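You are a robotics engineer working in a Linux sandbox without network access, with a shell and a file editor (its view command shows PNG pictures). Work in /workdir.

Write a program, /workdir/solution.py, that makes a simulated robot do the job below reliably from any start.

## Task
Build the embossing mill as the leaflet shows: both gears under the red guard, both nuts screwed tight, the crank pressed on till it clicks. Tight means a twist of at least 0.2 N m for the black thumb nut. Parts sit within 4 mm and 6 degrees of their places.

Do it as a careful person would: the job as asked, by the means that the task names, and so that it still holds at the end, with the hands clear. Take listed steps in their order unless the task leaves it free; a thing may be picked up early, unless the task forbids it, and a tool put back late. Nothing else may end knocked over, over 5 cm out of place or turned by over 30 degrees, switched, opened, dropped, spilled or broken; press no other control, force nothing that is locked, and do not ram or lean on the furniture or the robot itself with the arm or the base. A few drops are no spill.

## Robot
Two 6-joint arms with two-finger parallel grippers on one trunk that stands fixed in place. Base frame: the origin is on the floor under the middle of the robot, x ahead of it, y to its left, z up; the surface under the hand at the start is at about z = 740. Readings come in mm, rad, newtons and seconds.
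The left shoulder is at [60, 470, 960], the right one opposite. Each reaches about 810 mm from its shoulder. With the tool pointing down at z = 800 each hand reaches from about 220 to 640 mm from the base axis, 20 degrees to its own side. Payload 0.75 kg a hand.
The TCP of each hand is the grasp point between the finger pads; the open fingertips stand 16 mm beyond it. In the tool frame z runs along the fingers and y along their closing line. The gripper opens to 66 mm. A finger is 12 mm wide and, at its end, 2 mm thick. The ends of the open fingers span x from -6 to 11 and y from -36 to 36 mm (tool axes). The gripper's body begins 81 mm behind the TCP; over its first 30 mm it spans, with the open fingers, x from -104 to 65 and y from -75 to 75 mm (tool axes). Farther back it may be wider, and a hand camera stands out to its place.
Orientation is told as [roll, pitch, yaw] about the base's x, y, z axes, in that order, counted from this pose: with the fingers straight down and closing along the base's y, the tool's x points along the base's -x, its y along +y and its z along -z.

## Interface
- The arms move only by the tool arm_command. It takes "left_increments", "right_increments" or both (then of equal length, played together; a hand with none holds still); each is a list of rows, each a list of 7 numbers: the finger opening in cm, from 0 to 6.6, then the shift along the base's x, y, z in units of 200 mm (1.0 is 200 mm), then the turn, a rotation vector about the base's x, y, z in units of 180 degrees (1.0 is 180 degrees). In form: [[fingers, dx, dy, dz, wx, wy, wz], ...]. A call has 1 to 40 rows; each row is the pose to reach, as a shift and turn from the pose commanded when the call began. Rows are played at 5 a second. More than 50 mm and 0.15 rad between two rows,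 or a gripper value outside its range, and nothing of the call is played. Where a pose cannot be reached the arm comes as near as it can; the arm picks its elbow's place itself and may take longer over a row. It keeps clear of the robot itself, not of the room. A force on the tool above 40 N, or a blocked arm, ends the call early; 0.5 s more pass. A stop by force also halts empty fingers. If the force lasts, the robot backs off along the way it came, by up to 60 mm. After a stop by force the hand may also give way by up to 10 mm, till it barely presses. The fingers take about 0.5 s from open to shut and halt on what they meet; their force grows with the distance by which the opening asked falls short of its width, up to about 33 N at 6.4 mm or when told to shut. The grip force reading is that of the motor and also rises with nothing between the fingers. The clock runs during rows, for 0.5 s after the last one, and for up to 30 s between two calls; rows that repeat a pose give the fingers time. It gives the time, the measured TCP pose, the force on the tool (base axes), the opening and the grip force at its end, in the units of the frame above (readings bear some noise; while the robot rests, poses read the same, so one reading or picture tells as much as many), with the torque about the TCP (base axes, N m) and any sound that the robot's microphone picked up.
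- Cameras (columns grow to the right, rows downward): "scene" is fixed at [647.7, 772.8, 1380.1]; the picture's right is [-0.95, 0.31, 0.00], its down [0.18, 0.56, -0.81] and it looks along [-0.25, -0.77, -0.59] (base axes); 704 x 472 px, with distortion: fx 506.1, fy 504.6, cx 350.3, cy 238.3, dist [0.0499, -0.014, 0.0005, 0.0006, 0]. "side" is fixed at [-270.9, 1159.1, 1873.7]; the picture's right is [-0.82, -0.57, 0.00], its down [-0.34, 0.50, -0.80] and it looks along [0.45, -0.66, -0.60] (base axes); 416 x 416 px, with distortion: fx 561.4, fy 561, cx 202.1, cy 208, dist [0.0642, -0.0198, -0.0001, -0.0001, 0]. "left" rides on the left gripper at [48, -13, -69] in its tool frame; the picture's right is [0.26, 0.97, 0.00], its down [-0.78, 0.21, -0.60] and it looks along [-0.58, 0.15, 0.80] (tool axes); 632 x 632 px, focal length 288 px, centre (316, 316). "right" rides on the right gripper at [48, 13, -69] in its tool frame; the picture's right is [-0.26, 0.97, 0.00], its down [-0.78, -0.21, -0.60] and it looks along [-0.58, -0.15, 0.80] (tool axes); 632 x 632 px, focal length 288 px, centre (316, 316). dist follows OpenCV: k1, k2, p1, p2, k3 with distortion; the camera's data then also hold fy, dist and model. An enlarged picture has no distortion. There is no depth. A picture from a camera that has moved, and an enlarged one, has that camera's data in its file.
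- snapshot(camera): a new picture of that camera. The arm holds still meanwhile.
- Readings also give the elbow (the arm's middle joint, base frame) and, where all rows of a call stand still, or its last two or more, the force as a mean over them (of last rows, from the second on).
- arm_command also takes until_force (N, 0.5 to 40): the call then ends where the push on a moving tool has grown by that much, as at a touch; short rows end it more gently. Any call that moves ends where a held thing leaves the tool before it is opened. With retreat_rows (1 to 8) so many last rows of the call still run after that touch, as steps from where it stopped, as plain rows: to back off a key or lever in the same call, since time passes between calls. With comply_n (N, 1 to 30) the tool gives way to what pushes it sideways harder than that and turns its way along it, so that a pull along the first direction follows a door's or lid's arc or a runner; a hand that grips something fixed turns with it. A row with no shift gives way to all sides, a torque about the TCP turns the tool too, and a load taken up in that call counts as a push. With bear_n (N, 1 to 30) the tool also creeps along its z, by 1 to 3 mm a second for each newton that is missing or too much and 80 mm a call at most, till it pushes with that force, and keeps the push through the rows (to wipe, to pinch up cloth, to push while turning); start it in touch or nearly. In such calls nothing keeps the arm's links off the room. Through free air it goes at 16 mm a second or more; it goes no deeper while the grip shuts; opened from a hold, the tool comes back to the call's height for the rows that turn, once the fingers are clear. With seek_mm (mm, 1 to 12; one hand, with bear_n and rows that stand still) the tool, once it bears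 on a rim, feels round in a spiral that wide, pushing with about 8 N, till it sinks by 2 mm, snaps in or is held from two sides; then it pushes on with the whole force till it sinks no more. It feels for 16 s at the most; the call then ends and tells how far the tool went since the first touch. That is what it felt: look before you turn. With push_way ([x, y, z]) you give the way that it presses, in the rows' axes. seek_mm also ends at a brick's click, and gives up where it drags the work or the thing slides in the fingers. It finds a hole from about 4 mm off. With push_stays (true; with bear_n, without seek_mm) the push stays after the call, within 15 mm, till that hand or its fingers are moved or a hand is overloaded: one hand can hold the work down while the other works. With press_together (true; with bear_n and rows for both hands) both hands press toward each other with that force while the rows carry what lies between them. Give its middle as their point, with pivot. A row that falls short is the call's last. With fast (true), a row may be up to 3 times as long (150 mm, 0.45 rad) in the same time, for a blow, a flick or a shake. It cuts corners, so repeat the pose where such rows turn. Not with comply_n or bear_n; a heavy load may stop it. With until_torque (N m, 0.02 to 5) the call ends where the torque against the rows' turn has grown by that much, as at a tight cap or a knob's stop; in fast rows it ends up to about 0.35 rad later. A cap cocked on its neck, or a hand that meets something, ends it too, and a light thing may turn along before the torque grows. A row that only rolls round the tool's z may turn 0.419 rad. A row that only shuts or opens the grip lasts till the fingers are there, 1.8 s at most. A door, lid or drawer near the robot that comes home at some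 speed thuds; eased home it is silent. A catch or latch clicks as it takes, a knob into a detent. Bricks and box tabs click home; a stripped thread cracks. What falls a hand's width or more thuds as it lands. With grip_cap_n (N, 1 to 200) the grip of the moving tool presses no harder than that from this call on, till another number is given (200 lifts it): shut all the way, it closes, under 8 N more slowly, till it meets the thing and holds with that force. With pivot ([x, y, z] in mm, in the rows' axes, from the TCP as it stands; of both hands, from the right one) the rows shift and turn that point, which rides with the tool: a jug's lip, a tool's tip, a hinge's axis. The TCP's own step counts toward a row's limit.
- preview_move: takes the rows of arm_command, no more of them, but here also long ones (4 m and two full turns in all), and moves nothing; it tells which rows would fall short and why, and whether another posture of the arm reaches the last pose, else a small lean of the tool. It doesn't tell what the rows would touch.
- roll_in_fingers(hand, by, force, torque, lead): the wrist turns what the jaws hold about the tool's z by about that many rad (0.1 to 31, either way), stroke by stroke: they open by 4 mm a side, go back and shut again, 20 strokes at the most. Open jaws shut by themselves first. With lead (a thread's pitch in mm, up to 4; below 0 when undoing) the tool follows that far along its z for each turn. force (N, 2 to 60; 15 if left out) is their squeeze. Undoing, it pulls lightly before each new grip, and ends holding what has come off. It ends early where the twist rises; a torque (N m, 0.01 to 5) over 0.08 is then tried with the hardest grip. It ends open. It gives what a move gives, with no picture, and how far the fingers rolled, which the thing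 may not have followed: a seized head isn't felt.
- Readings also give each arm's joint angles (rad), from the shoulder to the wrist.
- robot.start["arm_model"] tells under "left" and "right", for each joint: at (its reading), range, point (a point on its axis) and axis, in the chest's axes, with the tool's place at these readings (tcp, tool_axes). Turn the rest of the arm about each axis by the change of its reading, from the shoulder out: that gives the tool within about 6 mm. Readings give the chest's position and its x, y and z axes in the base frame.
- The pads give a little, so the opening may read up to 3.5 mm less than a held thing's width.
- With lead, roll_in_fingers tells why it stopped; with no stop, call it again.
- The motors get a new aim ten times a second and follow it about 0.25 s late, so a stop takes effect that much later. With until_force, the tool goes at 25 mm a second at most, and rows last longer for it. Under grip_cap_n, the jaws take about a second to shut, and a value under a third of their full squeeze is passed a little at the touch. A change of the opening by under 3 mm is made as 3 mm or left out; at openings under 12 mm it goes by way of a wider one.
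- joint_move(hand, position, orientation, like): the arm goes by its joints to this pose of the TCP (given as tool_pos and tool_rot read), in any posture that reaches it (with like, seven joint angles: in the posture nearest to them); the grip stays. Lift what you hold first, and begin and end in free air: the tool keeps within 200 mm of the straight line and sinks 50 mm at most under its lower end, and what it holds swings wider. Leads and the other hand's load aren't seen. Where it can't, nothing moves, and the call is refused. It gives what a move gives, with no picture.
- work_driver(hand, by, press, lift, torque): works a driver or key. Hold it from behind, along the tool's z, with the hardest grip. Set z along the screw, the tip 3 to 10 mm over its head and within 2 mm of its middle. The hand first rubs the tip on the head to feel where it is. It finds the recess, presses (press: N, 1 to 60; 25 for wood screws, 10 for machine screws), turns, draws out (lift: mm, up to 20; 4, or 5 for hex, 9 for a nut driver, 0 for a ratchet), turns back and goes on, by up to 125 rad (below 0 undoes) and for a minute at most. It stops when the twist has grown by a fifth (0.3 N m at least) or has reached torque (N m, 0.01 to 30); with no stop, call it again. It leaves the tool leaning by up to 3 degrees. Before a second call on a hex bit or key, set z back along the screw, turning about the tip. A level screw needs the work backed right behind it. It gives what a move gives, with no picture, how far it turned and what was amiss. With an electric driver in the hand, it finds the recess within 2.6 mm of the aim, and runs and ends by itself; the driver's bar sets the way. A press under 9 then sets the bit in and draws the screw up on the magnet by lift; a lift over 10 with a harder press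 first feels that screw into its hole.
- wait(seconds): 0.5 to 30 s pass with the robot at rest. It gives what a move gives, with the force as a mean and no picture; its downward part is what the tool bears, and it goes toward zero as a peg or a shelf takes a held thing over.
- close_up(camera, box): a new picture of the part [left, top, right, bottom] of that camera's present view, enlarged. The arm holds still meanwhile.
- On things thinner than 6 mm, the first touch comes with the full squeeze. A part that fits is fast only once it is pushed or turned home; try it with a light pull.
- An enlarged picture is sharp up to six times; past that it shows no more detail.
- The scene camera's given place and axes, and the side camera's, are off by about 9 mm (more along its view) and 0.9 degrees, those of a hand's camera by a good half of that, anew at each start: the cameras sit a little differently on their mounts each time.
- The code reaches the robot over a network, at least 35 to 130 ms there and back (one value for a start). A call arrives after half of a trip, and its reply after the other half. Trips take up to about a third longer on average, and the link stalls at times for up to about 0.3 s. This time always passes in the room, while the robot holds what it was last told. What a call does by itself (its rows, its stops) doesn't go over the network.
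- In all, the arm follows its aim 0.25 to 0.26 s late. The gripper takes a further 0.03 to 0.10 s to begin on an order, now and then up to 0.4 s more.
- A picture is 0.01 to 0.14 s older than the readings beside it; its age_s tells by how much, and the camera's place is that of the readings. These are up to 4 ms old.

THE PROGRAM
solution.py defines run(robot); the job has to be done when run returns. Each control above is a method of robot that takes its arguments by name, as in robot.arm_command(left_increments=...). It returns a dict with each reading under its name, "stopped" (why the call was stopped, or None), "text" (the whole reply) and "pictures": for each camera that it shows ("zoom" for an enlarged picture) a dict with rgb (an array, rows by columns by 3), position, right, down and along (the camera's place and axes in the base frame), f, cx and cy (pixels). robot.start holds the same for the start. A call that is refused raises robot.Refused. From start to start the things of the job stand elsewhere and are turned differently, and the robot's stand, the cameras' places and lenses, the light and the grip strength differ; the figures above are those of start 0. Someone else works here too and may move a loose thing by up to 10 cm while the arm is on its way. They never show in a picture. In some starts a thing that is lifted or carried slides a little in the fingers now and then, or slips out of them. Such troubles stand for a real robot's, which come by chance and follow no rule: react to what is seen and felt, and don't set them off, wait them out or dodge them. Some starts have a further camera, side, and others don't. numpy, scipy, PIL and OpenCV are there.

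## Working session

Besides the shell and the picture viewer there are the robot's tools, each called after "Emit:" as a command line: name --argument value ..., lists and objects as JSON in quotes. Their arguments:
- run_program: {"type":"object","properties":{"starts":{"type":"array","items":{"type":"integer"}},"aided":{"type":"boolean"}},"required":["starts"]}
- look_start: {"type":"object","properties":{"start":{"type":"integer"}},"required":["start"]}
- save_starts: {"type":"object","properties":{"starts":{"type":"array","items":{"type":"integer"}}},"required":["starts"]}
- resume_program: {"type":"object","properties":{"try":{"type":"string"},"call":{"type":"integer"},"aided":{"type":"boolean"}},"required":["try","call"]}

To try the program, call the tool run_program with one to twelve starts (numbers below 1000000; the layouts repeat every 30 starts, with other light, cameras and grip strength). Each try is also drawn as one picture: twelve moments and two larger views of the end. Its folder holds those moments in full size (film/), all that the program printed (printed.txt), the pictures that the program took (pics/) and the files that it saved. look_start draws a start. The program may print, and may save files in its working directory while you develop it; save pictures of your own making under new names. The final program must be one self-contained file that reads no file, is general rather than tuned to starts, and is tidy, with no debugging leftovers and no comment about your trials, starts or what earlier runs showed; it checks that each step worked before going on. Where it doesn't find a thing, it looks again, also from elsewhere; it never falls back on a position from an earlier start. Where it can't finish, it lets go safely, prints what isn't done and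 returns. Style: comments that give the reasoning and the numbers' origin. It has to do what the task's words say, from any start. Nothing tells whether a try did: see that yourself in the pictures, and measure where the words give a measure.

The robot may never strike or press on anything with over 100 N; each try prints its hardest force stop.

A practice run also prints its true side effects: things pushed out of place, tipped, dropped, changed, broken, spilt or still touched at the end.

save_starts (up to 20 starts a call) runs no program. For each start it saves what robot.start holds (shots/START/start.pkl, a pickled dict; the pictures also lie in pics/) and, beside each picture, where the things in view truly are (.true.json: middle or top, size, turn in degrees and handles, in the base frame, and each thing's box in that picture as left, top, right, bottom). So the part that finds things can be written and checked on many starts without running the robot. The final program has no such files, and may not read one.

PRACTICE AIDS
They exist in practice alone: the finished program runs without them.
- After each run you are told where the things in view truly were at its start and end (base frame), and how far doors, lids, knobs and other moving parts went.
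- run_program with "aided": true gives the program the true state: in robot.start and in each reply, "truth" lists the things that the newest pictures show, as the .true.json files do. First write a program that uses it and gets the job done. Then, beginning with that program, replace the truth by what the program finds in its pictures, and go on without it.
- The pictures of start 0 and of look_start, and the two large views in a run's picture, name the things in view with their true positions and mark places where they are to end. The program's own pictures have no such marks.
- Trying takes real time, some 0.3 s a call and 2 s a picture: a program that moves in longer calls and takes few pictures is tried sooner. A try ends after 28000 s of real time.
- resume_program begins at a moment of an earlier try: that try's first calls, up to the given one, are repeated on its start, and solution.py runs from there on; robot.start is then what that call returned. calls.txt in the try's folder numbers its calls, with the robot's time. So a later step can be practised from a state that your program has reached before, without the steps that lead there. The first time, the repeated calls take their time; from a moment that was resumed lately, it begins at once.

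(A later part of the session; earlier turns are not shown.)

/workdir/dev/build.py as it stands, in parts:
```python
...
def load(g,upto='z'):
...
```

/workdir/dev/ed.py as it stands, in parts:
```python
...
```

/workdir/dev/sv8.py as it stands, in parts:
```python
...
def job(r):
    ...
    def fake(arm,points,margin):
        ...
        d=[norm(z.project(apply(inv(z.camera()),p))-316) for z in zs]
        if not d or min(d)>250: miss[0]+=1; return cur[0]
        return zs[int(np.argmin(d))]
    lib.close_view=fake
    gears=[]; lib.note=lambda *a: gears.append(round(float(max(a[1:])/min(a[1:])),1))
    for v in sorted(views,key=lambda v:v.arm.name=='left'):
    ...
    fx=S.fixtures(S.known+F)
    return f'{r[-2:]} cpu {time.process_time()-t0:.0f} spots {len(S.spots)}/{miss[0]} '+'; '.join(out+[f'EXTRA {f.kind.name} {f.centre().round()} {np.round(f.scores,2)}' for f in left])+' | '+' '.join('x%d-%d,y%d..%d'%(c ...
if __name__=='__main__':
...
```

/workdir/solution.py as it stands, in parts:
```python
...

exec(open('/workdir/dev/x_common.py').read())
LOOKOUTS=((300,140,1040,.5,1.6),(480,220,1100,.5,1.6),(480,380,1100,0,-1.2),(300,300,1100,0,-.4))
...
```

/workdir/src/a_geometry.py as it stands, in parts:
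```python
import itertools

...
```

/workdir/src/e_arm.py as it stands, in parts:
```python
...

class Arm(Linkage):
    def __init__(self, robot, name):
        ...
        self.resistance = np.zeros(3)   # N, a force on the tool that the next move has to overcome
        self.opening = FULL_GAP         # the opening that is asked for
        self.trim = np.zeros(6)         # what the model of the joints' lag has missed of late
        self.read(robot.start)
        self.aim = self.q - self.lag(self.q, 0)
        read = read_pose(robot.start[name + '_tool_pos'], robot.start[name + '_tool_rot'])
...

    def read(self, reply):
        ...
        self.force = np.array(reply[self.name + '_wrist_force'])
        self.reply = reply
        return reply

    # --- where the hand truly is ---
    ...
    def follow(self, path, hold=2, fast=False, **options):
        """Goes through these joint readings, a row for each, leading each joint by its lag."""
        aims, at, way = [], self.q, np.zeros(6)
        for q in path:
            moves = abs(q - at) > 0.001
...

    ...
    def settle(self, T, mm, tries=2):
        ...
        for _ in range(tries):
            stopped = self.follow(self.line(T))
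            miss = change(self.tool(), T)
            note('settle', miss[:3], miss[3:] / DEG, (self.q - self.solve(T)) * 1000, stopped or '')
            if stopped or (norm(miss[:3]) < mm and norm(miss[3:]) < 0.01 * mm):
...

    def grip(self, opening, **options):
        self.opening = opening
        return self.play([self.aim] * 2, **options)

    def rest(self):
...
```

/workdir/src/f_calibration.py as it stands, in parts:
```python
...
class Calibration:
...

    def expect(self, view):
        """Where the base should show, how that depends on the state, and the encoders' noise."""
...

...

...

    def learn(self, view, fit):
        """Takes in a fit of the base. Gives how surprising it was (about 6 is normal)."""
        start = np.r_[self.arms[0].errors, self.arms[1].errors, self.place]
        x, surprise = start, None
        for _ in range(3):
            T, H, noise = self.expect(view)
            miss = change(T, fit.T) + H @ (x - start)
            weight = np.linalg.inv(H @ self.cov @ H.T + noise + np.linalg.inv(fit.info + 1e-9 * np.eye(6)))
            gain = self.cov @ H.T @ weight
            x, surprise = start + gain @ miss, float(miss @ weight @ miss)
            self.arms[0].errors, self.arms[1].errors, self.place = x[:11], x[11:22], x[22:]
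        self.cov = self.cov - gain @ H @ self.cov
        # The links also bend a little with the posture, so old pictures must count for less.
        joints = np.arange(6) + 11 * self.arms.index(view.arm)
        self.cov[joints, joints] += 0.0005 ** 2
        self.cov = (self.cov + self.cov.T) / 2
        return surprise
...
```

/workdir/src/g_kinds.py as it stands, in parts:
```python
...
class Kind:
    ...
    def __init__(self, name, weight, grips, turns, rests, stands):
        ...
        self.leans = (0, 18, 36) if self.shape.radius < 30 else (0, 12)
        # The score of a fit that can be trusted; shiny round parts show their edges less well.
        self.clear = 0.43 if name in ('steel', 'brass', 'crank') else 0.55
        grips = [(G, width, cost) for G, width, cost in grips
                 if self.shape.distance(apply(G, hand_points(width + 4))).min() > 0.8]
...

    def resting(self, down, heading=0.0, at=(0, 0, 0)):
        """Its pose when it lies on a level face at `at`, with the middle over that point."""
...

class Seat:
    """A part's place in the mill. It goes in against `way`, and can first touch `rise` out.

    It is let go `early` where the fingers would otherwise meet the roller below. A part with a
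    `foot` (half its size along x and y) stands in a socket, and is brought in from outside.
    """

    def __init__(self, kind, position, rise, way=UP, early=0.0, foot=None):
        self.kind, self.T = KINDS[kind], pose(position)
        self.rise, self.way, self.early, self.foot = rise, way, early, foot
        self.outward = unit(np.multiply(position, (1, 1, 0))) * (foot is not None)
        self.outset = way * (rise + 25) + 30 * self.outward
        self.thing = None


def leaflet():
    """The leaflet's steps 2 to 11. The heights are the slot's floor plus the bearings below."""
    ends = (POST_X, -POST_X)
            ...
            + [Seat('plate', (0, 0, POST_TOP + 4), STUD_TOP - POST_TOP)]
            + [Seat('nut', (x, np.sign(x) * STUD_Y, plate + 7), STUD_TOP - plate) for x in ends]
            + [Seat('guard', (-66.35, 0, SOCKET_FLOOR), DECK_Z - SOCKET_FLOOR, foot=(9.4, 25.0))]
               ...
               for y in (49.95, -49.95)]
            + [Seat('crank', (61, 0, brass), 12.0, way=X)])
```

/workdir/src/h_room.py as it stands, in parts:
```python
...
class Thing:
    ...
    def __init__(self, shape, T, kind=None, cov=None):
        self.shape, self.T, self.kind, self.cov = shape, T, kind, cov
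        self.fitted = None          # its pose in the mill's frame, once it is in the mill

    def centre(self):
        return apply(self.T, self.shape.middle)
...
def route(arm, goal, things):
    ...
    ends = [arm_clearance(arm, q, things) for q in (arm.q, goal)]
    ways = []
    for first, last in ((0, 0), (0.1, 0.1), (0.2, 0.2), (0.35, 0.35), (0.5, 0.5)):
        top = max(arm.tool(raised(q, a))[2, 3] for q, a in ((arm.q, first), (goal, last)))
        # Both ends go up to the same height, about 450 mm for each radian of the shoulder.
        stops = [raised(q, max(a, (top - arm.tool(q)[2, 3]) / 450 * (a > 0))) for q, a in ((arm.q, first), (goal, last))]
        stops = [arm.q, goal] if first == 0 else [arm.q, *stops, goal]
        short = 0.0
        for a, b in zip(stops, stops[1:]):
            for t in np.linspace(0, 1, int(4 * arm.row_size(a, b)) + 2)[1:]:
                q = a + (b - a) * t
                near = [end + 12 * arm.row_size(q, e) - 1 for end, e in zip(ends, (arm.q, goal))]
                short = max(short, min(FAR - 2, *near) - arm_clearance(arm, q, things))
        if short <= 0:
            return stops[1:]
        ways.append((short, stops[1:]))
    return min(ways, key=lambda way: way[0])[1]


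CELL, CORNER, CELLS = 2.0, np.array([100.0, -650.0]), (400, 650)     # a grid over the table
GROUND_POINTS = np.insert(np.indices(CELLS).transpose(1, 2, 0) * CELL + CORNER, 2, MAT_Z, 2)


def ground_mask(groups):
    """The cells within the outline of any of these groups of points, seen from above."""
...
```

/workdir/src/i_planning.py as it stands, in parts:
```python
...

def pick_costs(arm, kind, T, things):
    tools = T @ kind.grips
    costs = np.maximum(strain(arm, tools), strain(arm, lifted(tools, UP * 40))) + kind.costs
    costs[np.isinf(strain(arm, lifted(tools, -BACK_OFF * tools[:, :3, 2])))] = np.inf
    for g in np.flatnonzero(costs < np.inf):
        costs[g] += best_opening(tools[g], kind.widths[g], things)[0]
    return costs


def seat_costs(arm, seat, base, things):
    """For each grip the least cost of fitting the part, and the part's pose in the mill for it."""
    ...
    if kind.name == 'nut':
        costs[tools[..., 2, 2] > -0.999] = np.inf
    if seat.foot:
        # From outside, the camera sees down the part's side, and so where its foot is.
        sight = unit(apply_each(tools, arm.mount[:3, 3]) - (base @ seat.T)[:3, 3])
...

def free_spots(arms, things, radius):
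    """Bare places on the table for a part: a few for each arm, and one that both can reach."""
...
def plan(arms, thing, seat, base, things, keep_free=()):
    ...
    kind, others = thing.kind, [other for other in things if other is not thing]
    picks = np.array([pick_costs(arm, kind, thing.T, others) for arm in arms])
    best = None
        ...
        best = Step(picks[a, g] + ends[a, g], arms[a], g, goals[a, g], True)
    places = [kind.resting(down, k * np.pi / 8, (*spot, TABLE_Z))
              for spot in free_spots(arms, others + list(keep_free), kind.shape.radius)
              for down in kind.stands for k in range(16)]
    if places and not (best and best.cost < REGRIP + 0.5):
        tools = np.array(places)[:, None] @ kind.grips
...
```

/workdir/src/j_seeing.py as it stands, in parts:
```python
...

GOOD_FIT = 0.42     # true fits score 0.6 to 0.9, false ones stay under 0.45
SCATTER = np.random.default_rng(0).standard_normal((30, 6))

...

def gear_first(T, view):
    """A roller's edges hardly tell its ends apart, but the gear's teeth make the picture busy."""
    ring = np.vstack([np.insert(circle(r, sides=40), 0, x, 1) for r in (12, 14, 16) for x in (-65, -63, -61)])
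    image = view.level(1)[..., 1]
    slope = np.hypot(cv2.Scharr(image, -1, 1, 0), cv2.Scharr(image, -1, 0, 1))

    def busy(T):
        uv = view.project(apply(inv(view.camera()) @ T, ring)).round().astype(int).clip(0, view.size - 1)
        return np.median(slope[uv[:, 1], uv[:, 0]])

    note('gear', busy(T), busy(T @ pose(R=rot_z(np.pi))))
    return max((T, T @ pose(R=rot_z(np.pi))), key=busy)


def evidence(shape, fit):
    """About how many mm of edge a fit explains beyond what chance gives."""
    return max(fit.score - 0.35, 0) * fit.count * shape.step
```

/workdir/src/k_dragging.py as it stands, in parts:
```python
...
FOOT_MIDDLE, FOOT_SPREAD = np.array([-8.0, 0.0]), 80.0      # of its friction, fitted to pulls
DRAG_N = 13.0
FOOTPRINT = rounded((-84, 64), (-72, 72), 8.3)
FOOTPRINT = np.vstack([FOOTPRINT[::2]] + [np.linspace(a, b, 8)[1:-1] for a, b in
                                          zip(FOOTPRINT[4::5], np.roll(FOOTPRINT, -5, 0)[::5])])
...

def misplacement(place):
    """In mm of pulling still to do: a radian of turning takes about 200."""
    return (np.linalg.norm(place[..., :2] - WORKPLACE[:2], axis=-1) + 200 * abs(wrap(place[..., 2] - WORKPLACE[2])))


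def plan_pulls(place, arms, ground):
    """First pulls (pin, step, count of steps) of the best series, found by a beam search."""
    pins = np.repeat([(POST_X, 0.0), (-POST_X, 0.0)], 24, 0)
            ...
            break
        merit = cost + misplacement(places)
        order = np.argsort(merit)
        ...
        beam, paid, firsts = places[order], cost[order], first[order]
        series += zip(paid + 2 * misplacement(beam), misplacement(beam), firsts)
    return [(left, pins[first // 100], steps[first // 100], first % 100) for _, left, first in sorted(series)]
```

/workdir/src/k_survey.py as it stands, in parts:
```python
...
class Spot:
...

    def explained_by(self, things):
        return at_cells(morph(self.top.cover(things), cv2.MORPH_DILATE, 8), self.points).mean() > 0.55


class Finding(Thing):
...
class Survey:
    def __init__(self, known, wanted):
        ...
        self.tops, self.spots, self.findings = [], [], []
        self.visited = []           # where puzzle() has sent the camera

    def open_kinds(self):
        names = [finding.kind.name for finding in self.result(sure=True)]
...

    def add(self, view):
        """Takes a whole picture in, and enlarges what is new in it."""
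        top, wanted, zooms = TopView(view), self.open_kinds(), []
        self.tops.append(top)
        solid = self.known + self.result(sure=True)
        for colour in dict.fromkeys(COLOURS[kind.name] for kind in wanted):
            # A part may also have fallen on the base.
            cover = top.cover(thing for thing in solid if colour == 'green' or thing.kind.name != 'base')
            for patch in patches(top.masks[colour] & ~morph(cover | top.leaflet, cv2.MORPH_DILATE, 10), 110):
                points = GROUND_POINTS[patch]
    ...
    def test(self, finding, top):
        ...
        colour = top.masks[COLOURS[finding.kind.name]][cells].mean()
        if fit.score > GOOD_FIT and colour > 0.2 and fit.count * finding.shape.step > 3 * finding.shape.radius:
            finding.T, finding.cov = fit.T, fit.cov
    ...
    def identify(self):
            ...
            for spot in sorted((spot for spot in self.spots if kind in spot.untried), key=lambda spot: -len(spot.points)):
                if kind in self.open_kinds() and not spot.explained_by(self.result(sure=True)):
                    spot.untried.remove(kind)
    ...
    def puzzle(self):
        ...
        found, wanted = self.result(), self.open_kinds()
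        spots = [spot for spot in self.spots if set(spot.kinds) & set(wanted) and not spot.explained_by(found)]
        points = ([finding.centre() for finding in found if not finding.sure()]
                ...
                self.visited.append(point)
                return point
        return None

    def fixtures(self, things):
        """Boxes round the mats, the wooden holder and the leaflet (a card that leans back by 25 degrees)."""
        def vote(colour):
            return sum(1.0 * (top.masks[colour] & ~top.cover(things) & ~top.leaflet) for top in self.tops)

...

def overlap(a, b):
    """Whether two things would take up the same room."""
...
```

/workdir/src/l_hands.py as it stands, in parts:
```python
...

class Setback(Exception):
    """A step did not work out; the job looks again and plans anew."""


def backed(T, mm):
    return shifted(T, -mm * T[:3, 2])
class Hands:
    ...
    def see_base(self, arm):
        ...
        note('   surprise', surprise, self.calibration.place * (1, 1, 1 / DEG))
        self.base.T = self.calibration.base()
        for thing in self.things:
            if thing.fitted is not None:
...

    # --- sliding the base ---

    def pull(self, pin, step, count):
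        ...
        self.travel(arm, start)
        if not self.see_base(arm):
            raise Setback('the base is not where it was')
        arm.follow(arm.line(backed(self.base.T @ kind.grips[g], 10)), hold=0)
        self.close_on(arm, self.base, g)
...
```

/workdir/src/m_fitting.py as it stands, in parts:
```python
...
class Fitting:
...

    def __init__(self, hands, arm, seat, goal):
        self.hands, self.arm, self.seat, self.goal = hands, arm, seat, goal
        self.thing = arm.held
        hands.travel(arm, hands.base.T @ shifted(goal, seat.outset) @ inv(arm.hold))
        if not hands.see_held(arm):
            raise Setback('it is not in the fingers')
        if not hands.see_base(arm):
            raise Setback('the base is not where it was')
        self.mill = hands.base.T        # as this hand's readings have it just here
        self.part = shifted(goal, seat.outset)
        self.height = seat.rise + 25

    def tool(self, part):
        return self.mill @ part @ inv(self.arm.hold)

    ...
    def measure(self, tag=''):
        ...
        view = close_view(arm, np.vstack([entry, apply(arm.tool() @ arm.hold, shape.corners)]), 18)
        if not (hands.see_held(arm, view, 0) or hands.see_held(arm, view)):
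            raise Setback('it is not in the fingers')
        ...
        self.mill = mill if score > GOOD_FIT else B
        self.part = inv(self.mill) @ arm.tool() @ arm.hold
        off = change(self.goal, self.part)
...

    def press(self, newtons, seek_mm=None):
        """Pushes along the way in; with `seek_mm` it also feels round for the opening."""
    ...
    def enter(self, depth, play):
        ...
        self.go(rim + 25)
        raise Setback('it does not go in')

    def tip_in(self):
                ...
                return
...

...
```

View /tmp/a.png

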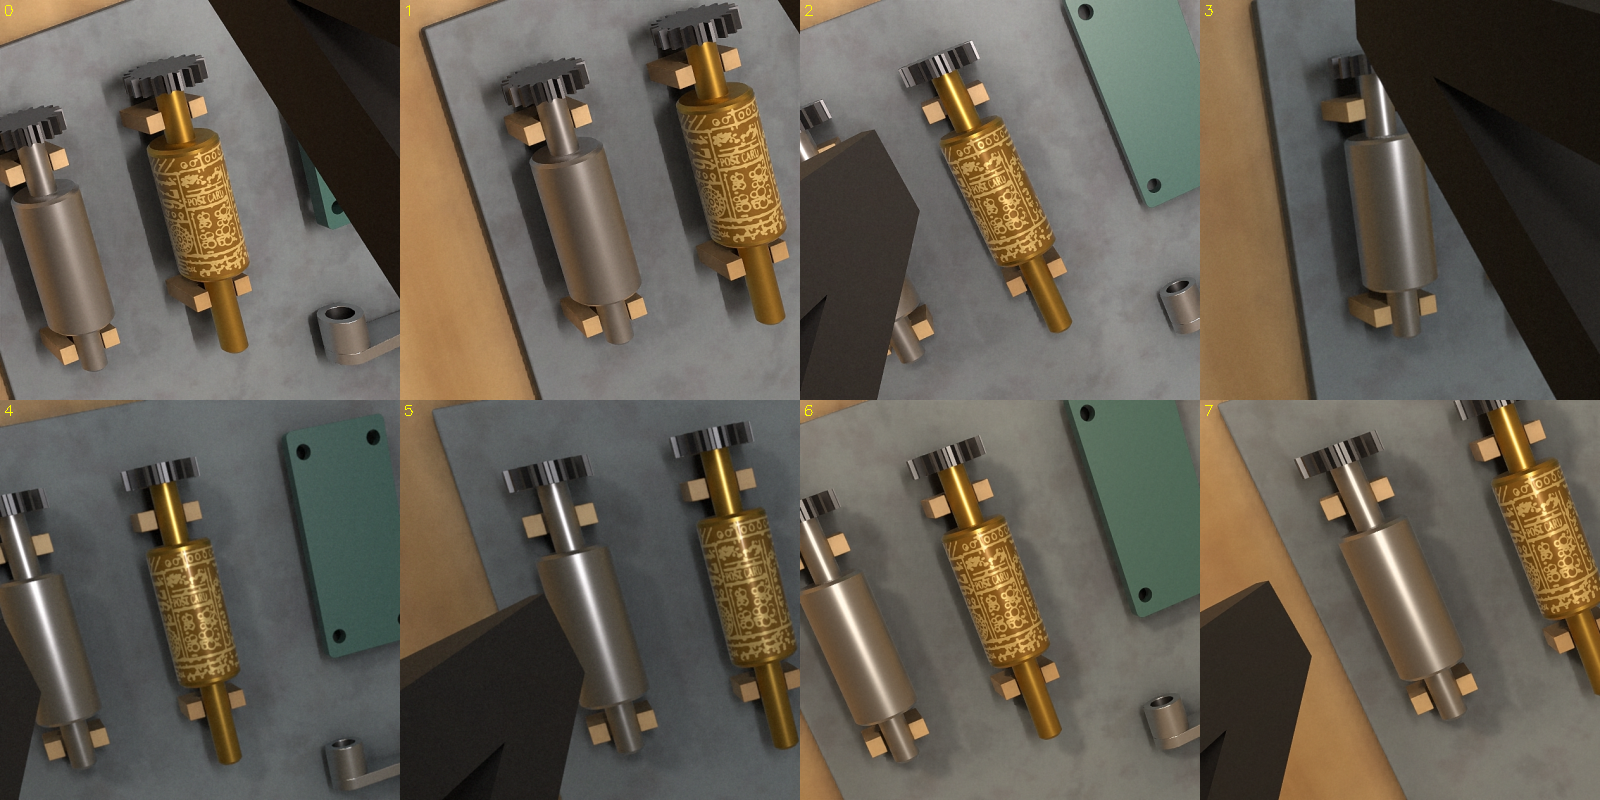

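```bash
cd /workdir; cat > /tmp/e.py <<'E'
import sys; sys.path.insert(0,'dev')
from ed import *
between('src/j_seeing.py','def gear_first','def evidence','''def gear_first(T, view):
    """A roller's edges hardly tell its ends apart, but the gear's teeth make the picture busy."""
    ring = np.vstack([np.insert(circle(r, sides=40), 0, x, 1) for r in (12, 14, 16) for x in (-65, -63, -61)])
    image = view.level(1)[..., 1]
    slope = np.hypot(cv2.Scharr(image, -1, 1, 0), cv2.Scharr(image, -1, 0, 1))
    ways, busy = [T, T @ pose(R=rot_z(np.pi))], []
    for way in ways:
        P = apply(inv(view.camera()) @ way, ring)
        keep = view.holds(view.project(P), 1)
        for shape, place, grow in view.fingers():
            keep &= ~shape.hides(apply(inv(place), P), inv(place)[:3, 3], grow)
        u, v = view.project(P[keep]).round().astype(int).T
        # An end that doesn't show counts as halfway between a gear (2 to 4) and a mat (0.2 to 0.6).
        busy.append(np.median(slope[v, u]) if keep.mean() > 0.3 else 1.0)
    note('gear', *busy)
    return ways[int(busy[1] > 1.5 * busy[0])]


''')
sub('src/k_survey.py',"""        self.visited = []           # where puzzle() has sent the camera
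""","""        self.visited = []           # where puzzle() has sent the camera
        self.leaflet = ground_mask(thing.corners() for thing in known if not thing.kind and thing.shape.high[2] > 100)
""")
sub('src/k_survey.py',"""        self.tops.append(top)
""","""        self.tops.append(top)
        self.leaflet |= top.leaflet
""")
sub('src/k_survey.py',"cover | top.leaflet","cover | self.leaflet")
sub('src/k_survey.py',"""    def explained_by(self, things):
        return at_cells(morph(self.top.cover(things), cv2.MORPH_DILATE, 8), self.points).mean() > 0.55

""","")
sub('src/k_survey.py',"""    def add(self, view):""","""    def explained(self, spot, things):
        return at_cells(morph(spot.top.cover(things) | self.leaflet, cv2.MORPH_DILATE, 8), spot.points).mean() > 0.55

    def add(self, view):""")
sub('src/k_survey.py',"spot.explained_by(self.result(sure=True))","self.explained(spot, self.result(sure=True))")
sub('src/k_survey.py',"spot.explained_by(found)","self.explained(spot, found)")
sub('src/k_survey.py',"~top.cover(things) & ~top.leaflet)","~top.cover(things) & ~top.leaflet)")
sub('dev/sv8.py',"""        if not d or min(d)>250: miss[0]+=1; return cur[0]
""","""        if not d or min(d)>150:
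            miss[0]+=1; w=cur[0]; uv=w.project(apply(inv(w.camera()),p)); z=View.__new__(View)
            Picture.__init__(z,cv2.warpAffine(w.rgb,np.array([[5,0,316-5*uv[0]],[0,5,316-5*uv[1]]]),(632,632),flags=cv2.INTER_CUBIC),w.f*5,*(316+5*(w.centre-uv)+.5)); z.arm,z.gap,z.q=w.arm,w.gap,w.q; return z
""")
sub('dev/sv8.py',"gears.append(round(float(max(a[1:])/min(a[1:])),1))","gears.append('%.1f/%.1f'%a[1:])")
sub('dev/sv8.py',"{sorted(gears)[:4]}","{gears[::3][:8]}")
E
python3 /tmp/e.py; cd dev; time python3 sv8.py 2 37 40 42 | cut -c1-900
```

```text
t2 cpu 80 spots 81/20 MISS bronze [532.0, 269.0, 755.0]; crank e1 dt0/90 [0.57] rival 0.94; table e9 dt1/0 [0.76 0.78] rival 0.77; guard e1 dt0/0 [0.73 0.85] rival 0.87; steel e3 dt0/90 [0.63] rival 0.00; plate e2 dt0/0 [0.79] rival 0.00 | x356-614,y132..392 x368-632,y-451..-185 x563-605,y231..377 x661-693,y-265..163 gears ['1.1/0.5', '0.4/0.8', '0.5/0.2', '0.7/0.4', '1.0/0.2', '0.1/1.0']
37 cpu 84 spots 81/16 crank e10 dt0/90 [0.49] rival 0.53; brass e4 dt0/90 [0.48] rival 0.00; steel e3 dt0/90 [0.57] rival 0.53; plate e1 dt0/0 [0.75] rival 0.00 | x402-696,y-438..-144 x412-679,y125..393 x618-673,y226..374 x728-756,y-348..74 gears ['1.8/0.5', '0.3/1.7']
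40 cpu 62 spots 74/11 crank e7 dt0/90 [0.52] rival 0.00; brass e5 dt0/90 [0.54] rival 0.00; table e6 dt1/73 [0.66 0.64] rival 0.81; steel e3 dt0/90 [0.52] rival 0.71; plate e2 dt0/0 [0.76] rival 0.00 | x409-668,y138..396 x429-692,y-428..-164 x615-663,y229..377 x721-753,y-201..235 gears ['1.4/0.4', '1.0/0.2', '0.7/1.0']
42 cpu 78 spots 82/22 spacer e7 dt0/0 [0.65 0.63 0.59] rival 0.00; crank e5 dt0/90 [0.54] rival 0.70; brass e1 dt0/90 [0.55] rival 0.57; table e5 dt0/73 [0.7  0.56 0.6 ] rival 0.25; MISS table [763.0, 282.0, 755.0]; plate e1 dt0/0 [0.76] rival 0.00 | x432-715,y-491..-211 x461-720,y85..346 x667-717,y179..325 x749-777,y-251..177 gears ['1.3/0.4', '1.2/0.4']
real	2m46.653s
user	5m7.042s
sys	0m0.788s
```

```bash
cd /workdir; cat > /tmp/e.py <<'E'
import sys; sys.path.insert(0,'dev')
from ed import *
sub('src/j_seeing.py',"(2 to 4) and a mat (0.2 to 0.6)","(1 to 2) and a mat (0.2 to 0.5)")
sub('src/j_seeing.py',"0.3 else 1.0)","0.3 else 0.7)")
sub('src/j_seeing.py',"    note('gear', *busy)\n","")
sub('src/k_survey.py',"""        self.leaflet = ground_mask(thing.corners() for thing in known if not thing.kind and thing.shape.high[2] > 100)
""","""        self.leaflet = [thing for thing in known if not thing.kind and thing.shape.high[2] > 100]
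""")
sub('src/k_survey.py',"""        self.leaflet |= top.leaflet
""","""        self.find_leaflet()
""")
sub('src/k_survey.py',"top.cover(thing for thing in solid if colour == 'green' or thing.kind.name != 'base')","top.cover(self.leaflet + [thing for thing in solid if colour == 'green' or thing.kind.name != 'base'])")
sub('src/k_survey.py',"cover | self.leaflet","cover | top.leaflet")
sub('src/k_survey.py',"spot.top.cover(things) | self.leaflet","spot.top.cover(things + self.leaflet)")
between('src/k_survey.py','    def fixtures','def overlap','''    def votes(self, colour, things=()):
        return sum(1.0 * (top.masks[colour] & ~top.cover(things) & ~top.leaflet) for top in self.tops)

    def find_leaflet(self):
        """It is a card that leans back by 32 degrees; only its foot shows where it truly is."""
        sheet = sum(1.0 * top.leaflet for top in self.tops) > self.votes('wood')
        if sheet.any():
            foot = sheet & (GROUND_POINTS[..., 0] < np.percentile(GROUND_POINTS[sheet][:, 0], 2) + 25)
            self.leaflet = [slab(foot, TABLE_Z + 260, np.tan(30 * DEG))]

    def fixtures(self, things):
        """Boxes round the mats, the wooden holder and the leaflet."""
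        mat, wood = self.votes('mat', things), self.votes('wood', things)
        mats = [slab(patch, MAT_Z) for patch in patches(morph(mat > wood, cv2.MORPH_OPEN, 14), 9000)]
        inside = morph(ground_mask(thing.corners() for thing in mats), cv2.MORPH_ERODE, 10)
        holders = [slab(patch, HOLDER_Z) for patch in patches(morph(inside & (wood > mat), cv2.MORPH_OPEN, 14), 1500)]
        return mats + holders + self.leaflet


''')

# --- arm ---
sub('src/e_arm.py','''class Arm(Linkage):''','''class Setback(Exception):
    """A step did not work out; the job looks again and plans anew."""


class Arm(Linkage):''')
sub('src/e_arm.py','''        self.read(robot.start)
''','''        self.clicks = 0                 # how often a catch was heard while this arm moved
        self.read(robot.start)
''')
sub('src/e_arm.py','''        self.reply = reply
        return reply
''','''        self.twist = reply[self.name + '_wrist_torque'][2]
        self.clicks += any('heard' in line and ('snap' in line or 'click' in line) for line in reply['text'].splitlines())
        self.reply = reply
        return reply
''')
sub('src/e_arm.py','''        aims, at, way = [], self.q, np.zeros(6)
''','''        if np.isnan(path).any():
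            raise Setback('out of reach')
        aims, at, way = [], self.q, np.zeros(6)
''')
sub('src/e_arm.py','''            stopped = self.follow(self.line(T))
            miss = change(self.tool(), T)
''','''            path = self.line(T)
            stopped = self.follow(path)
            miss = change(self.tool(), T)
            if norm(miss[:3]) < 8:
                self.retrim(path[-1])
''')
sub('src/l_hands.py','''class Setback(Exception):
    """A step did not work out; the job looks again and plans anew."""


''','')

# --- calibration ---
sub('src/f_calibration.py','''    def expect(self, view):''','''    def restart(self, point):
        """All that is known of the base is that it stands within about 20 mm of this point."""
        self.place = np.r_[point[:2], self.place[2]]
        self.cov[22:], self.cov[:, 22:] = 0, 0
        self.loosen(20, 180)

    def expect(self, view):''')
between('src/f_calibration.py','    def learn(self','        self.cov = self.cov - gain','''    def learn(self, view, fit):
        """Takes in a fit of the base."""
        x = start = np.r_[self.arms[0].errors, self.arms[1].errors, self.place]
        for first in (True, False, False, False):
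            T, H, noise = self.expect(view)
            miss = change(T, fit.T) + H @ (x - start)
            weight = np.linalg.inv(H @ self.cov @ H.T + noise + np.linalg.inv(fit.info + 1e-9 * np.eye(6)))
            surprise = miss @ weight @ miss
            if first and surprise > 35:        # chance gives about 6, so the base has moved
                note('   SURPRISE', surprise)
                self.loosen(15, 8)
                continue
            gain = self.cov @ H.T @ weight
            x = start + gain @ miss
            self.arms[0].errors, self.arms[1].errors, self.place = x[:11], x[11:22], x[22:]
''')

# --- room ---
sub('src/h_room.py','''once it is in the mill
''','''once it is in the mill
        self.failed = []            # the hand's turns in grips of it that came to nothing
''')
between('src/h_room.py','    ways = []','CELL, CORNER','''    ways = []
    for first, last in ((0, 0), (0.1, 0.1), (0.2, 0.2), (0.35, 0.35), (0.5, 0.5)):
        top = max(arm.tool(raised(q, a))[2, 3] for q, a in ((arm.q, first), (goal, last)))
        # Both ends go up to the same height, about 450 mm for each radian of the shoulder.
        stops = [raised(q, max(a, (top - arm.tool(q)[2, 3]) / 450 * (a > 0))) for q, a in ((arm.q, first), (goal, last))]
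        stops = [arm.q, goal] if first == 0 else [arm.q, *stops, goal]
        short = 0.0
        for a, b in zip(stops, stops[1:]):
            for t in np.linspace(0, 1, int(4 * arm.row_size(a, b)) + 2)[1:]:
                q = a + (b - a) * t
                near = [end + 12 * arm.row_size(q, e) - 1 for end, e in zip(ends, (arm.q, goal))]
                short = max(short, min(FAR - 2, *near) - arm_clearance(arm, q, things))
        if short <= 0:
            return stops[1:]
        ways.append((short, stops[1:]))
    short, stops = min(ways, key=lambda way: way[0])
    note('   NARROW', short, ends)
    if short > FAR - 4:
        raise Setback('there is no clear way')
    return stops


''')

# --- planning ---
sub('src/i_planning.py','''def pick_costs(arm, kind, T, things):
    tools = T @ kind.grips
''','''def pick_costs(arm, thing, things):
    kind = thing.kind
    tools = thing.T @ kind.grips
''')
sub('src/i_planning.py','''things)[0]
    return costs
''','''things)[0]
    for R in thing.failed:
        costs += 1.0 * np.exp(8 * ((tools[:, :3, :3] * R).sum((1, 2)) - 3))      # halved at 17 degrees from it
    return costs
''')
sub('src/i_planning.py',"pick_costs(arm, kind, thing.T, others)","pick_costs(arm, thing, others)")
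sub('src/i_planning.py','''        costs[tools[..., 2, 2] > -0.999] = np.inf
''','''        costs[tools[..., 2, 2] > -0.999] = np.inf
        costs += 0.3 * (np.nan_to_num(arm.solve(tools))[..., 5] * arm.sign + 1).clip(0, None)     # room for a first stroke
''')
sub('src/i_planning.py','''def free_spots(''','''def lying_places(kind, spots):
    return [kind.resting(down, k * np.pi / 8, (*spot, TABLE_Z)) for spot in spots for down in kind.stands for k in range(16)]


def free_spots(''')
sub('src/i_planning.py','''    places = [kind.resting(down, k * np.pi / 8, (*spot, TABLE_Z))
              for spot in free_spots(arms, others + list(keep_free), kind.shape.radius)
              for down in kind.stands for k in range(16)]
''','''    places = lying_places(kind, free_spots(arms, others + list(keep_free), kind.shape.radius))
''')

# --- dragging ---
sub('src/k_dragging.py','''def misplacement(place):''','''def choose_workplace(fixtures, parts):
    """Near the usual one, clear of the mats, and where the fewest parts have to be moved."""
    def cost(place):
        rim = place[:2] + flat_turn(FOOTPRINT, place[2])
        area = Ground([Thing(SHAPES['base'], pose((*place[:2], TABLE_Z), rot_z(place[2])))])
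        crowd = sum(area.room(part.corners()).min() < ELBOW_ROOM for part in parts)
        return 3 * max(14 - mats.room(rim).min(), 0) + 8 * crowd + 0.5 * norm(place - WORKPLACE)

    mats = Ground(fixtures)
    return min((WORKPLACE + (x, y, 0) for x in (-15, -8, 0) for y in (-20, -10, 0, 10)), key=cost)


def misplacement(place, goal):''')
sub('src/k_dragging.py','''    return (np.linalg.norm(place[..., :2] - WORKPLACE[:2], axis=-1) + 200 * abs(wrap(place[..., 2] - WORKPLACE[2])))''','''    return np.linalg.norm(place[..., :2] - goal[:2], axis=-1) + 200 * abs(wrap(place[..., 2] - goal[2]))''')
sub('src/k_dragging.py','def plan_pulls(place, arms, ground):\n    """First pulls (pin, step, count of steps) of the best series, found by a beam search."""','def plan_pulls(place, goal, arms, ground):\n    """The best series of pulls, by a beam search: what each leaves to do, and its first pull\n    (pin, step, count of steps)."""')
sub('src/k_dragging.py','cost + misplacement(places)','cost + misplacement(places, goal)')
sub('src/k_dragging.py','zip(paid + 2 * misplacement(beam), misplacement(beam), firsts)','zip(paid + 2 * misplacement(beam, goal), misplacement(beam, goal), firsts)')
sub('src/k_dragging.py','DRAG_N = 13.0\n','DRAG_N = 13.0\nELBOW_ROOM = 45.0       # parts nearer than this to the workplace are cleared away\n')
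E
python3 /tmp/e.py; grep -c "" src/*.py | tr '\n' ' '; python3 -c "
import pickle; d=pickle.load(open('shots/0/start.pkl','rb')); print(d.keys()); print(repr(d.get('text'))[:300])"; grep -h "^[0-9]* see" runs/015_start1/log.txt | cut -c1-110 | tail -24
```

```text
src/a_geometry.py:106 src/b_shapes.py:156 src/c_models.py:101 src/d_vision.py:168 src/e_arm.py:227 src/f_calibration.py:134 src/g_kinds.py:158 src/h_room.py:117 src/i_planning.py:155 src/j_seeing.py:105 src/j_topview.py:84 src/k_dragging.py:84 src/k_survey.py:155 src/l_hands.py:238 src/m_fitting.py:133 dict_keys(['stopped', 'text', 'clock', 'left_tool_pos', 'left_tool_rot', 'left_wrist_force', 'left_wrist_torque', 'left_finger_gap', 'left_gripper_force', 'left_joint angles', 'left_elbow', 'right_tool_pos', 'right_tool_rot', 'right_wrist_force', 'right_wrist_torque', 'right_finger_gap', 'right_gripper_force', 'right_joint angles', 'right_elbow', 'chest position', 'chest axes', 'pictures', 'arm_model'])
'clock: 0.0\nleft_tool_pos: [333.7, 118.2, 1007.1]\nleft_tool_rot: [0.012, 0.007, -0.001]\nleft_wrist_force: [0.1, -0.2, -0.3]\nleft_wrist_torque: [-0.03, -0.02, -0.02]\nleft_finger_gap: 66.0\nleft_gripper_force: 0.1\nleft_joint angles: [0.911, 0.314, 0.0, 1.325, -0.002, 1.517, 0.908]\nleft_elbow: [
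210 see spacer 0.73 [ 1.1  0.5 -0.6] [0.3 0.5 0.1] [317.5 -19.6 804.3] #12
214 see spacer 0.62 [-1.4 -1.0 -1.1] [0.4 0.2 0.2] [497.8 264.9 760.6] #14
216 see spacer 0.6 [-0.0 -0.2  0.6] [-0.2 -0.0 -0.0] [497.8 264.7 761.3] #15
235 see spacer 0.6 [1.0 0.4 0.8] [ 0.3 -3.3  0.4] [324.1  68.1 805.7] #26
238 see brass 0.47 [ 2.4  1.7 -0.1] [0.2 1.7 0.6] [ 525.3 -303.3  768.9] #27
240 see brass 0.48 [-0.1 -1.3  0.2] [ 0.5  2.0 -0.1] [ 525.2 -304.6  769.0] #28
258 see brass 0.6 [-0.6 -1.9  1.5] [ 0.1 -0.8  0.1] [319.2  21.9 821.9] #39
263 see white 0.78 [-1.0  1.0 -0.2] [-0.2  0.3  0.1] [431.7 248.5 755.7] #41
265 see white 0.74 [-0.0  0.2  0.1] [-0.1 -0.3 -0.1] [431.7 248.7 755.8] #42
283 see white 0.76 [ 0.5  0.3 -0.8] [ 0.2 -0.3 -0.2] [317.0 -19.8 828.6] #53
287 see white 0.69 [-1.8  1.7 -0.0] [ 0.2  0.0 -0.2] [544.0 250.5 755.4] #55
289 see white 0.65 [ 0.1 -0.2 -0.0] [ 0.2 -0.1 -0.1] [544.1 250.3 755.3] #56
308 see white 0.67 [ 0.3  0.5 -0.4] [-0.3  0.2 -0.1] [323.4  68.1 829.0] #67
311 see plate 0.72 [ 0.1  1.8 -0.2] [-0.3 -0.3  0.4] [ 610.1 -285.2  759.8] #68
313 see plate 0.79 [-0.2  0.1 -0.1] [0.1 0.1 0.1] [ 609.9 -285.1  759.7] #69
331 see plate 0.81 [-0.4 -0.4 -0.2] [-0.1  0.2  0.0] [319.4  23.4 843.1] #80
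```

```bash
cd /workdir; cat > /tmp/e.py <<'E'
import sys; sys.path.insert(0,'dev')
from ed import *
sub('src/e_arm.py','''    def grip(self, opening, **options):
        self.opening = opening
        return self.play([self.aim] * 2, **options)
''','''    def grip(self, opening, newtons=200):
        """Opens or shuts the fingers; 200 N stands for their full squeeze."""
        options = {} if newtons == self.squeeze else {'grip_cap_n': newtons}
        self.opening, self.squeeze = opening, newtons
        return self.play([self.aim] * 2, **options)
''')
sub('src/e_arm.py','''        self.opening = FULL_GAP         # the opening that is asked for
''','''        self.hold_score = 0.0           # how well that pose fitted the last picture of it
        self.opening, self.squeeze = FULL_GAP, 200      # what is asked of the fingers
''')
sub('src/h_room.py','''        self.failed = []   ''','''        self.lost = False           # it was not seen where it should be
        self.failed = []   ''')
sub('src/g_kinds.py','''        # The score of a fit that can be trusted; shiny round parts show their edges less well.
        self.clear = 0.43 if name in ('steel', 'brass', 'crank') else 0.55
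''','''        # The scores of a fit that is believable, and of one that can be trusted by itself.
        # Shiny round parts show their edges less well than the others.
        self.least, self.clear = (0.35, 0.43) if name in ('steel', 'brass', 'crank') else (0.42, 0.55)
''')
sub('src/g_kinds.py','''    def resting(self''','''    def angle(self, A, B):
        """The turn from one pose to the other; for a round part, that of its axis."""
        R = A[:3, :3].T @ B[:3, :3]
        if len(self.turns) > 4:
            axis = unit(rot_log(self.turns[1]))
            return np.arccos(np.clip(axis @ R @ axis, -1, 1))
        return min(norm(rot_log(R @ turn)) for turn in self.turns)

    def resting(self''')
between('src/g_kinds.py','class Seat:','def leaflet','''class Seat:
    """A part's place in the mill. It goes in against `way`, and can first touch `rise` out,
    where it has to be lined up within `play`.

    It is let go `early` where the fingers would otherwise meet the roller below. A part with a
    `foot` (half its size along x and y) stands in a socket, and is brought in from outside.
    """

    def __init__(self, kind, position, rise, play=1.0, way=UP, early=0.0, foot=None):
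        self.kind, self.T = KINDS[kind], pose(position)
        self.rise, self.play, self.way, self.early, self.foot = rise, play, way, early, foot
        self.outward = unit(np.multiply(position, (1, 1, 0))) * (foot is not None)
        self.outset = way * (rise + 25) + 30 * self.outward
        self.thing, self.done = None, False


''')
sub('src/g_kinds.py',"plate + 7), STUD_TOP - plate)","plate + 7), STUD_TOP - plate, 0.7)")
sub('src/g_kinds.py',"12.0, way=X)","12.0, 0.6, way=X)")
sub('src/j_seeing.py',"GOOD_FIT = 0.42     # true fits score 0.6 to 0.9, false ones stay under 0.45\n","")
sub('src/k_survey.py',"fit.score > GOOD_FIT and","fit.score > max(finding.kind.least, 0.42) and")
sub('src/i_planning.py','''def pick_costs(arm, thing, things):
    kind = thing.kind
    tools = thing.T @ kind.grips
''','''def grounded(thing, things):
    """Its pose, lifted out of the mat or table into which the readings' errors may have sunk it."""
    corners = thing.corners()
    sunk = -clearance(corners, np.zeros(len(corners)), [other for other in things if not other.kind])
    return shifted(thing.T, UP * np.clip(sunk, 0, 5))


def pick_costs(arm, thing, things):
    kind = thing.kind
    tools = grounded(thing, things) @ kind.grips
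''')
between('src/l_hands.py','def backed(','    # --- sliding the base ---','''EMPTY_GAP = 4.0     # shut fingers read less than this; the thinnest grip is 13 mm


def backed(T, mm):
    return shifted(T, -mm * T[:3, 2])


def by_the_tips(point, R, tip_x=TIP_X):
    """The tool's pose that has the fingertips at this point."""
    return pose(point, R) @ pose((-tip_x, 0, -TIP_Z))


class Hands:
    def __init__(self, robot):
        self.robot = robot
        self.arms = [Arm(robot, 'left'), Arm(robot, 'right')]
        self.calibration = Calibration(self.arms)
        self.base = Thing(SHAPES['base'], self.calibration.base(), KINDS['base'])
        self.things = []
        self.busy = None            # the arm that is not parked
        self.chance = np.random.default_rng(1)

    def others(self, thing):
        return [other for other in self.things if other is not thing]

    def loose_parts(self):
        return [thing for thing in self.others(self.base) if thing.kind and thing.fitted is None]

    def neighbours(self, thing, mm):
        """The loose parts that come this near to a thing, nearest first."""
        gaps = [(clearance(other.corners(), np.full(len(other.shape.corners), mm - FAR), [thing], False), other)
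                for other in self.loose_parts() if other is not thing]
        return [other for gap, other in sorted(gaps, key=lambda pair: pair[0]) if gap < FAR]

    def parking(self, arm):
        """High over its own side, out of the other arm's way."""
        return arm.inverse(pose((330, -400 * arm.sign, 1080), DOWN))

    def park(self):
        if self.busy:
            self.busy.swing(route(self.busy, self.parking(self.busy), self.things), fast=not self.busy.held)
            self.busy = None

    def travel(self, arm, T):
        if self.busy is not arm:
            self.park()
            arm.jump(self.parking(arm))     # a stop of either hand resets both commands
        self.busy = arm
        goal = arm.solve(T)
        if np.isnan(goal).any():
            raise Setback('it is out of reach')
        stopped = arm.swing(route(arm, goal, self.things), fast=not arm.held)
        note('travel', change(arm.tool(), T)[:3], (arm.q - goal) * 1000, stopped or '')
        if stopped or abs(arm.q - goal).max() > 0.1:
            raise Setback('the arm was stopped on its way')
        arm.retrim(goal)

    # --- looking ---

    def viewpoint(self, point, distance, arms, earlier):
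        """(arm, tool pose) for looking at a point, unlike the `earlier` poses. None if there is none."""
        options = []
        for arm in arms:
            heading = np.arctan2(*(point - arm.shoulder)[1::-1])
            for tilt, side, roll, far in itertools.product((0, 0.25, 0.5, 0.75), (-0.8, 0, 0.8), (-1.5, 0, 1.5), (1, 1.3, 1.7)):
                R = rot_z(heading + side) @ rot_y(-tilt) @ rot_z(roll) @ DOWN
                # Seen nearly along the tool's axis, a thing shows clear of the fingers.
                way = R @ unit((-0.1, 0, 1))
                T = pose(point - way * distance * far - R @ arm.mount[:3, 3], R)
                cost = 3 * (far - 1) + 3 * abs(np.arccos(-way[2]) - 0.5) + 0.3 * abs(roll) + 0.5 * (arm is not self.busy)
                cost += sum(15 * max(R[:, 2] @ E[:3, 2] - 0.85, 0) + 2 * np.exp((R * E[:3, :3]).sum() - 3) for E in earlier)
                options.append((cost + 0.3 * self.chance.random() + 0.5 * strain(arm, T[None])[0], arm, T))
        for cost, arm, T in sorted(options, key=lambda option: option[0]):
            eye = apply(T, arm.mount[:3, 3])
            sight = np.linspace(eye, point + 60 * unit(eye - point), 30)
            if (cost < np.inf and hand_clearance(T, FULL_GAP, self.things) > 15
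                    and clearance(sight, np.zeros(30), self.things) > 6):
                return arm, T
        return None

    def tour(self, point, distance, count, arms=None):
        """Takes a camera to different viewpoints of a point, and yields the arm at each."""
        earlier = []
        for _ in range(count):
            choice = self.viewpoint(point, distance, arms or self.arms, earlier)
            if choice:
                arm, T = choice
                earlier.append(T)
                arm.opening = FULL_GAP
                self.travel(arm, T)
                yield arm

    def in_the_way(self, view, thing):
        if view.arm.held:
            view.arm.held.T = view.arm.tool(view.q) @ view.arm.hold
        return screens(view, thing, self.things)

    def place_mill(self):
        self.base.T = self.calibration.base()
        for thing in self.things:
            if thing.fitted is not None:
                thing.T = self.base.T @ thing.fitted

    def see_base(self, arm, least=0.42):
        view = close_view(arm, self.base.corners(), 20)
        fit = self.calibration.fit_base(view, self.in_the_way(view, self.base))
        note('base', round(fit.score, 2), fit.count, show=(view, self.base.shape, fit.T))
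        if fit.score < least or fit.count < 40:
            return False
        self.calibration.learn(view, fit)
        self.place_mill()
        return True

    def check_base(self, arm):
        if not self.see_base(arm):
            self.base.lost = True
            raise Setback('the base is not where it was')

    def see(self, arm, thing, slide, least=None):
        """Looks at a thing that should be about where it was. Gives how far off it is, or None."""
        view = close_view(arm, thing.corners(), slide + 8)
        cov = thing.cov + spread(0.4 * slide, 0.5 * slide)
        fit = refine(thing.shape, thing.T, cov, view.camera(), view, self.in_the_way(view, thing), slide)
        note('see', thing.kind.name, round(fit.score, 2), fit.count, change(thing.T, fit.T)[:3], change(thing.T, fit.T)[3:] / DEG, fit.T[:3, 3],
             show=(view, thing.shape, inv(view.camera()) @ fit.T))
        if fit.score < (least or thing.kind.least) or fit.count * thing.shape.step < 2.5 * thing.shape.radius:
            return None
        moved = thing.kind.apart(thing.T, fit.T)
        thing.T, thing.cov = fit.T, fit.cov
        return moved

    def see_held(self, arm, view=None):
        """Measures how the part sits in the fingers. It is sought ever farther from where it sat
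        till it shows about as well as it did before. False if it isn't seen."""
        thing = arm.held
        if arm.gap < EMPTY_GAP:
            raise Setback('it slipped out of the fingers')
        searches = ((0, 1), (3, 1), (10, 3)) if view else ((3, 1), (10, 3))
        view = view or close_view(arm, apply(arm.tool() @ arm.hold, thing.shape.corners), 12)
        # Between the fingers it can slide and swing, but hardly go sideways.
        pinch = carry(arm.hold[:3, 3] - (TIP_X, 0, TIP_Z - 2))
        best = None
        for slide, doubt in searches:
            cov = pinch @ spread((2 * doubt, 0.4, 2 * doubt), (1.5, 5 * doubt, 1.5)) @ pinch.T
            fit = refine(thing.shape, arm.hold, cov, arm.mount, view, self.in_the_way(view, thing), slide)
            best = fit if not best or fit.score > best.score + 0.03 else best
            if best.score > max(thing.kind.least + 0.05, arm.hold_score - 0.1):
                break
        note('held', round(best.score, 2), slide, change(arm.hold, best.T)[:3], change(arm.hold, best.T)[3:] / DEG, arm.gap,
             show=(view, thing.shape, inv(arm.mount) @ best.T))
        if best.score < thing.kind.least:
            return False
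        arm.hold, arm.hold_score = best.T, best.score
        return True

    # --- gripping ---

    def approach(self, arm, thing, g):
        """Brings the open hand to a little before the grip."""
        others = self.others(thing)
        T = grounded(thing, others) @ thing.kind.grips[g]
        arm.opening = best_opening(T, thing.kind.widths[g], others)[1]
        for back in (75, 50, BACK_OFF):
            start = backed(T, back)
            if np.isfinite(strain(arm, start[None])[0]) and all(
                    hand_clearance(backed(T, b), arm.opening, others) > 3 for b in range(back, 30, -15)):
                break
        self.travel(arm, start)

    def check_place(self, arm, thing, slide, limit):
        moved = self.see(arm, thing, slide)
        thing.lost = moved is None
        if thing.lost or moved > limit:
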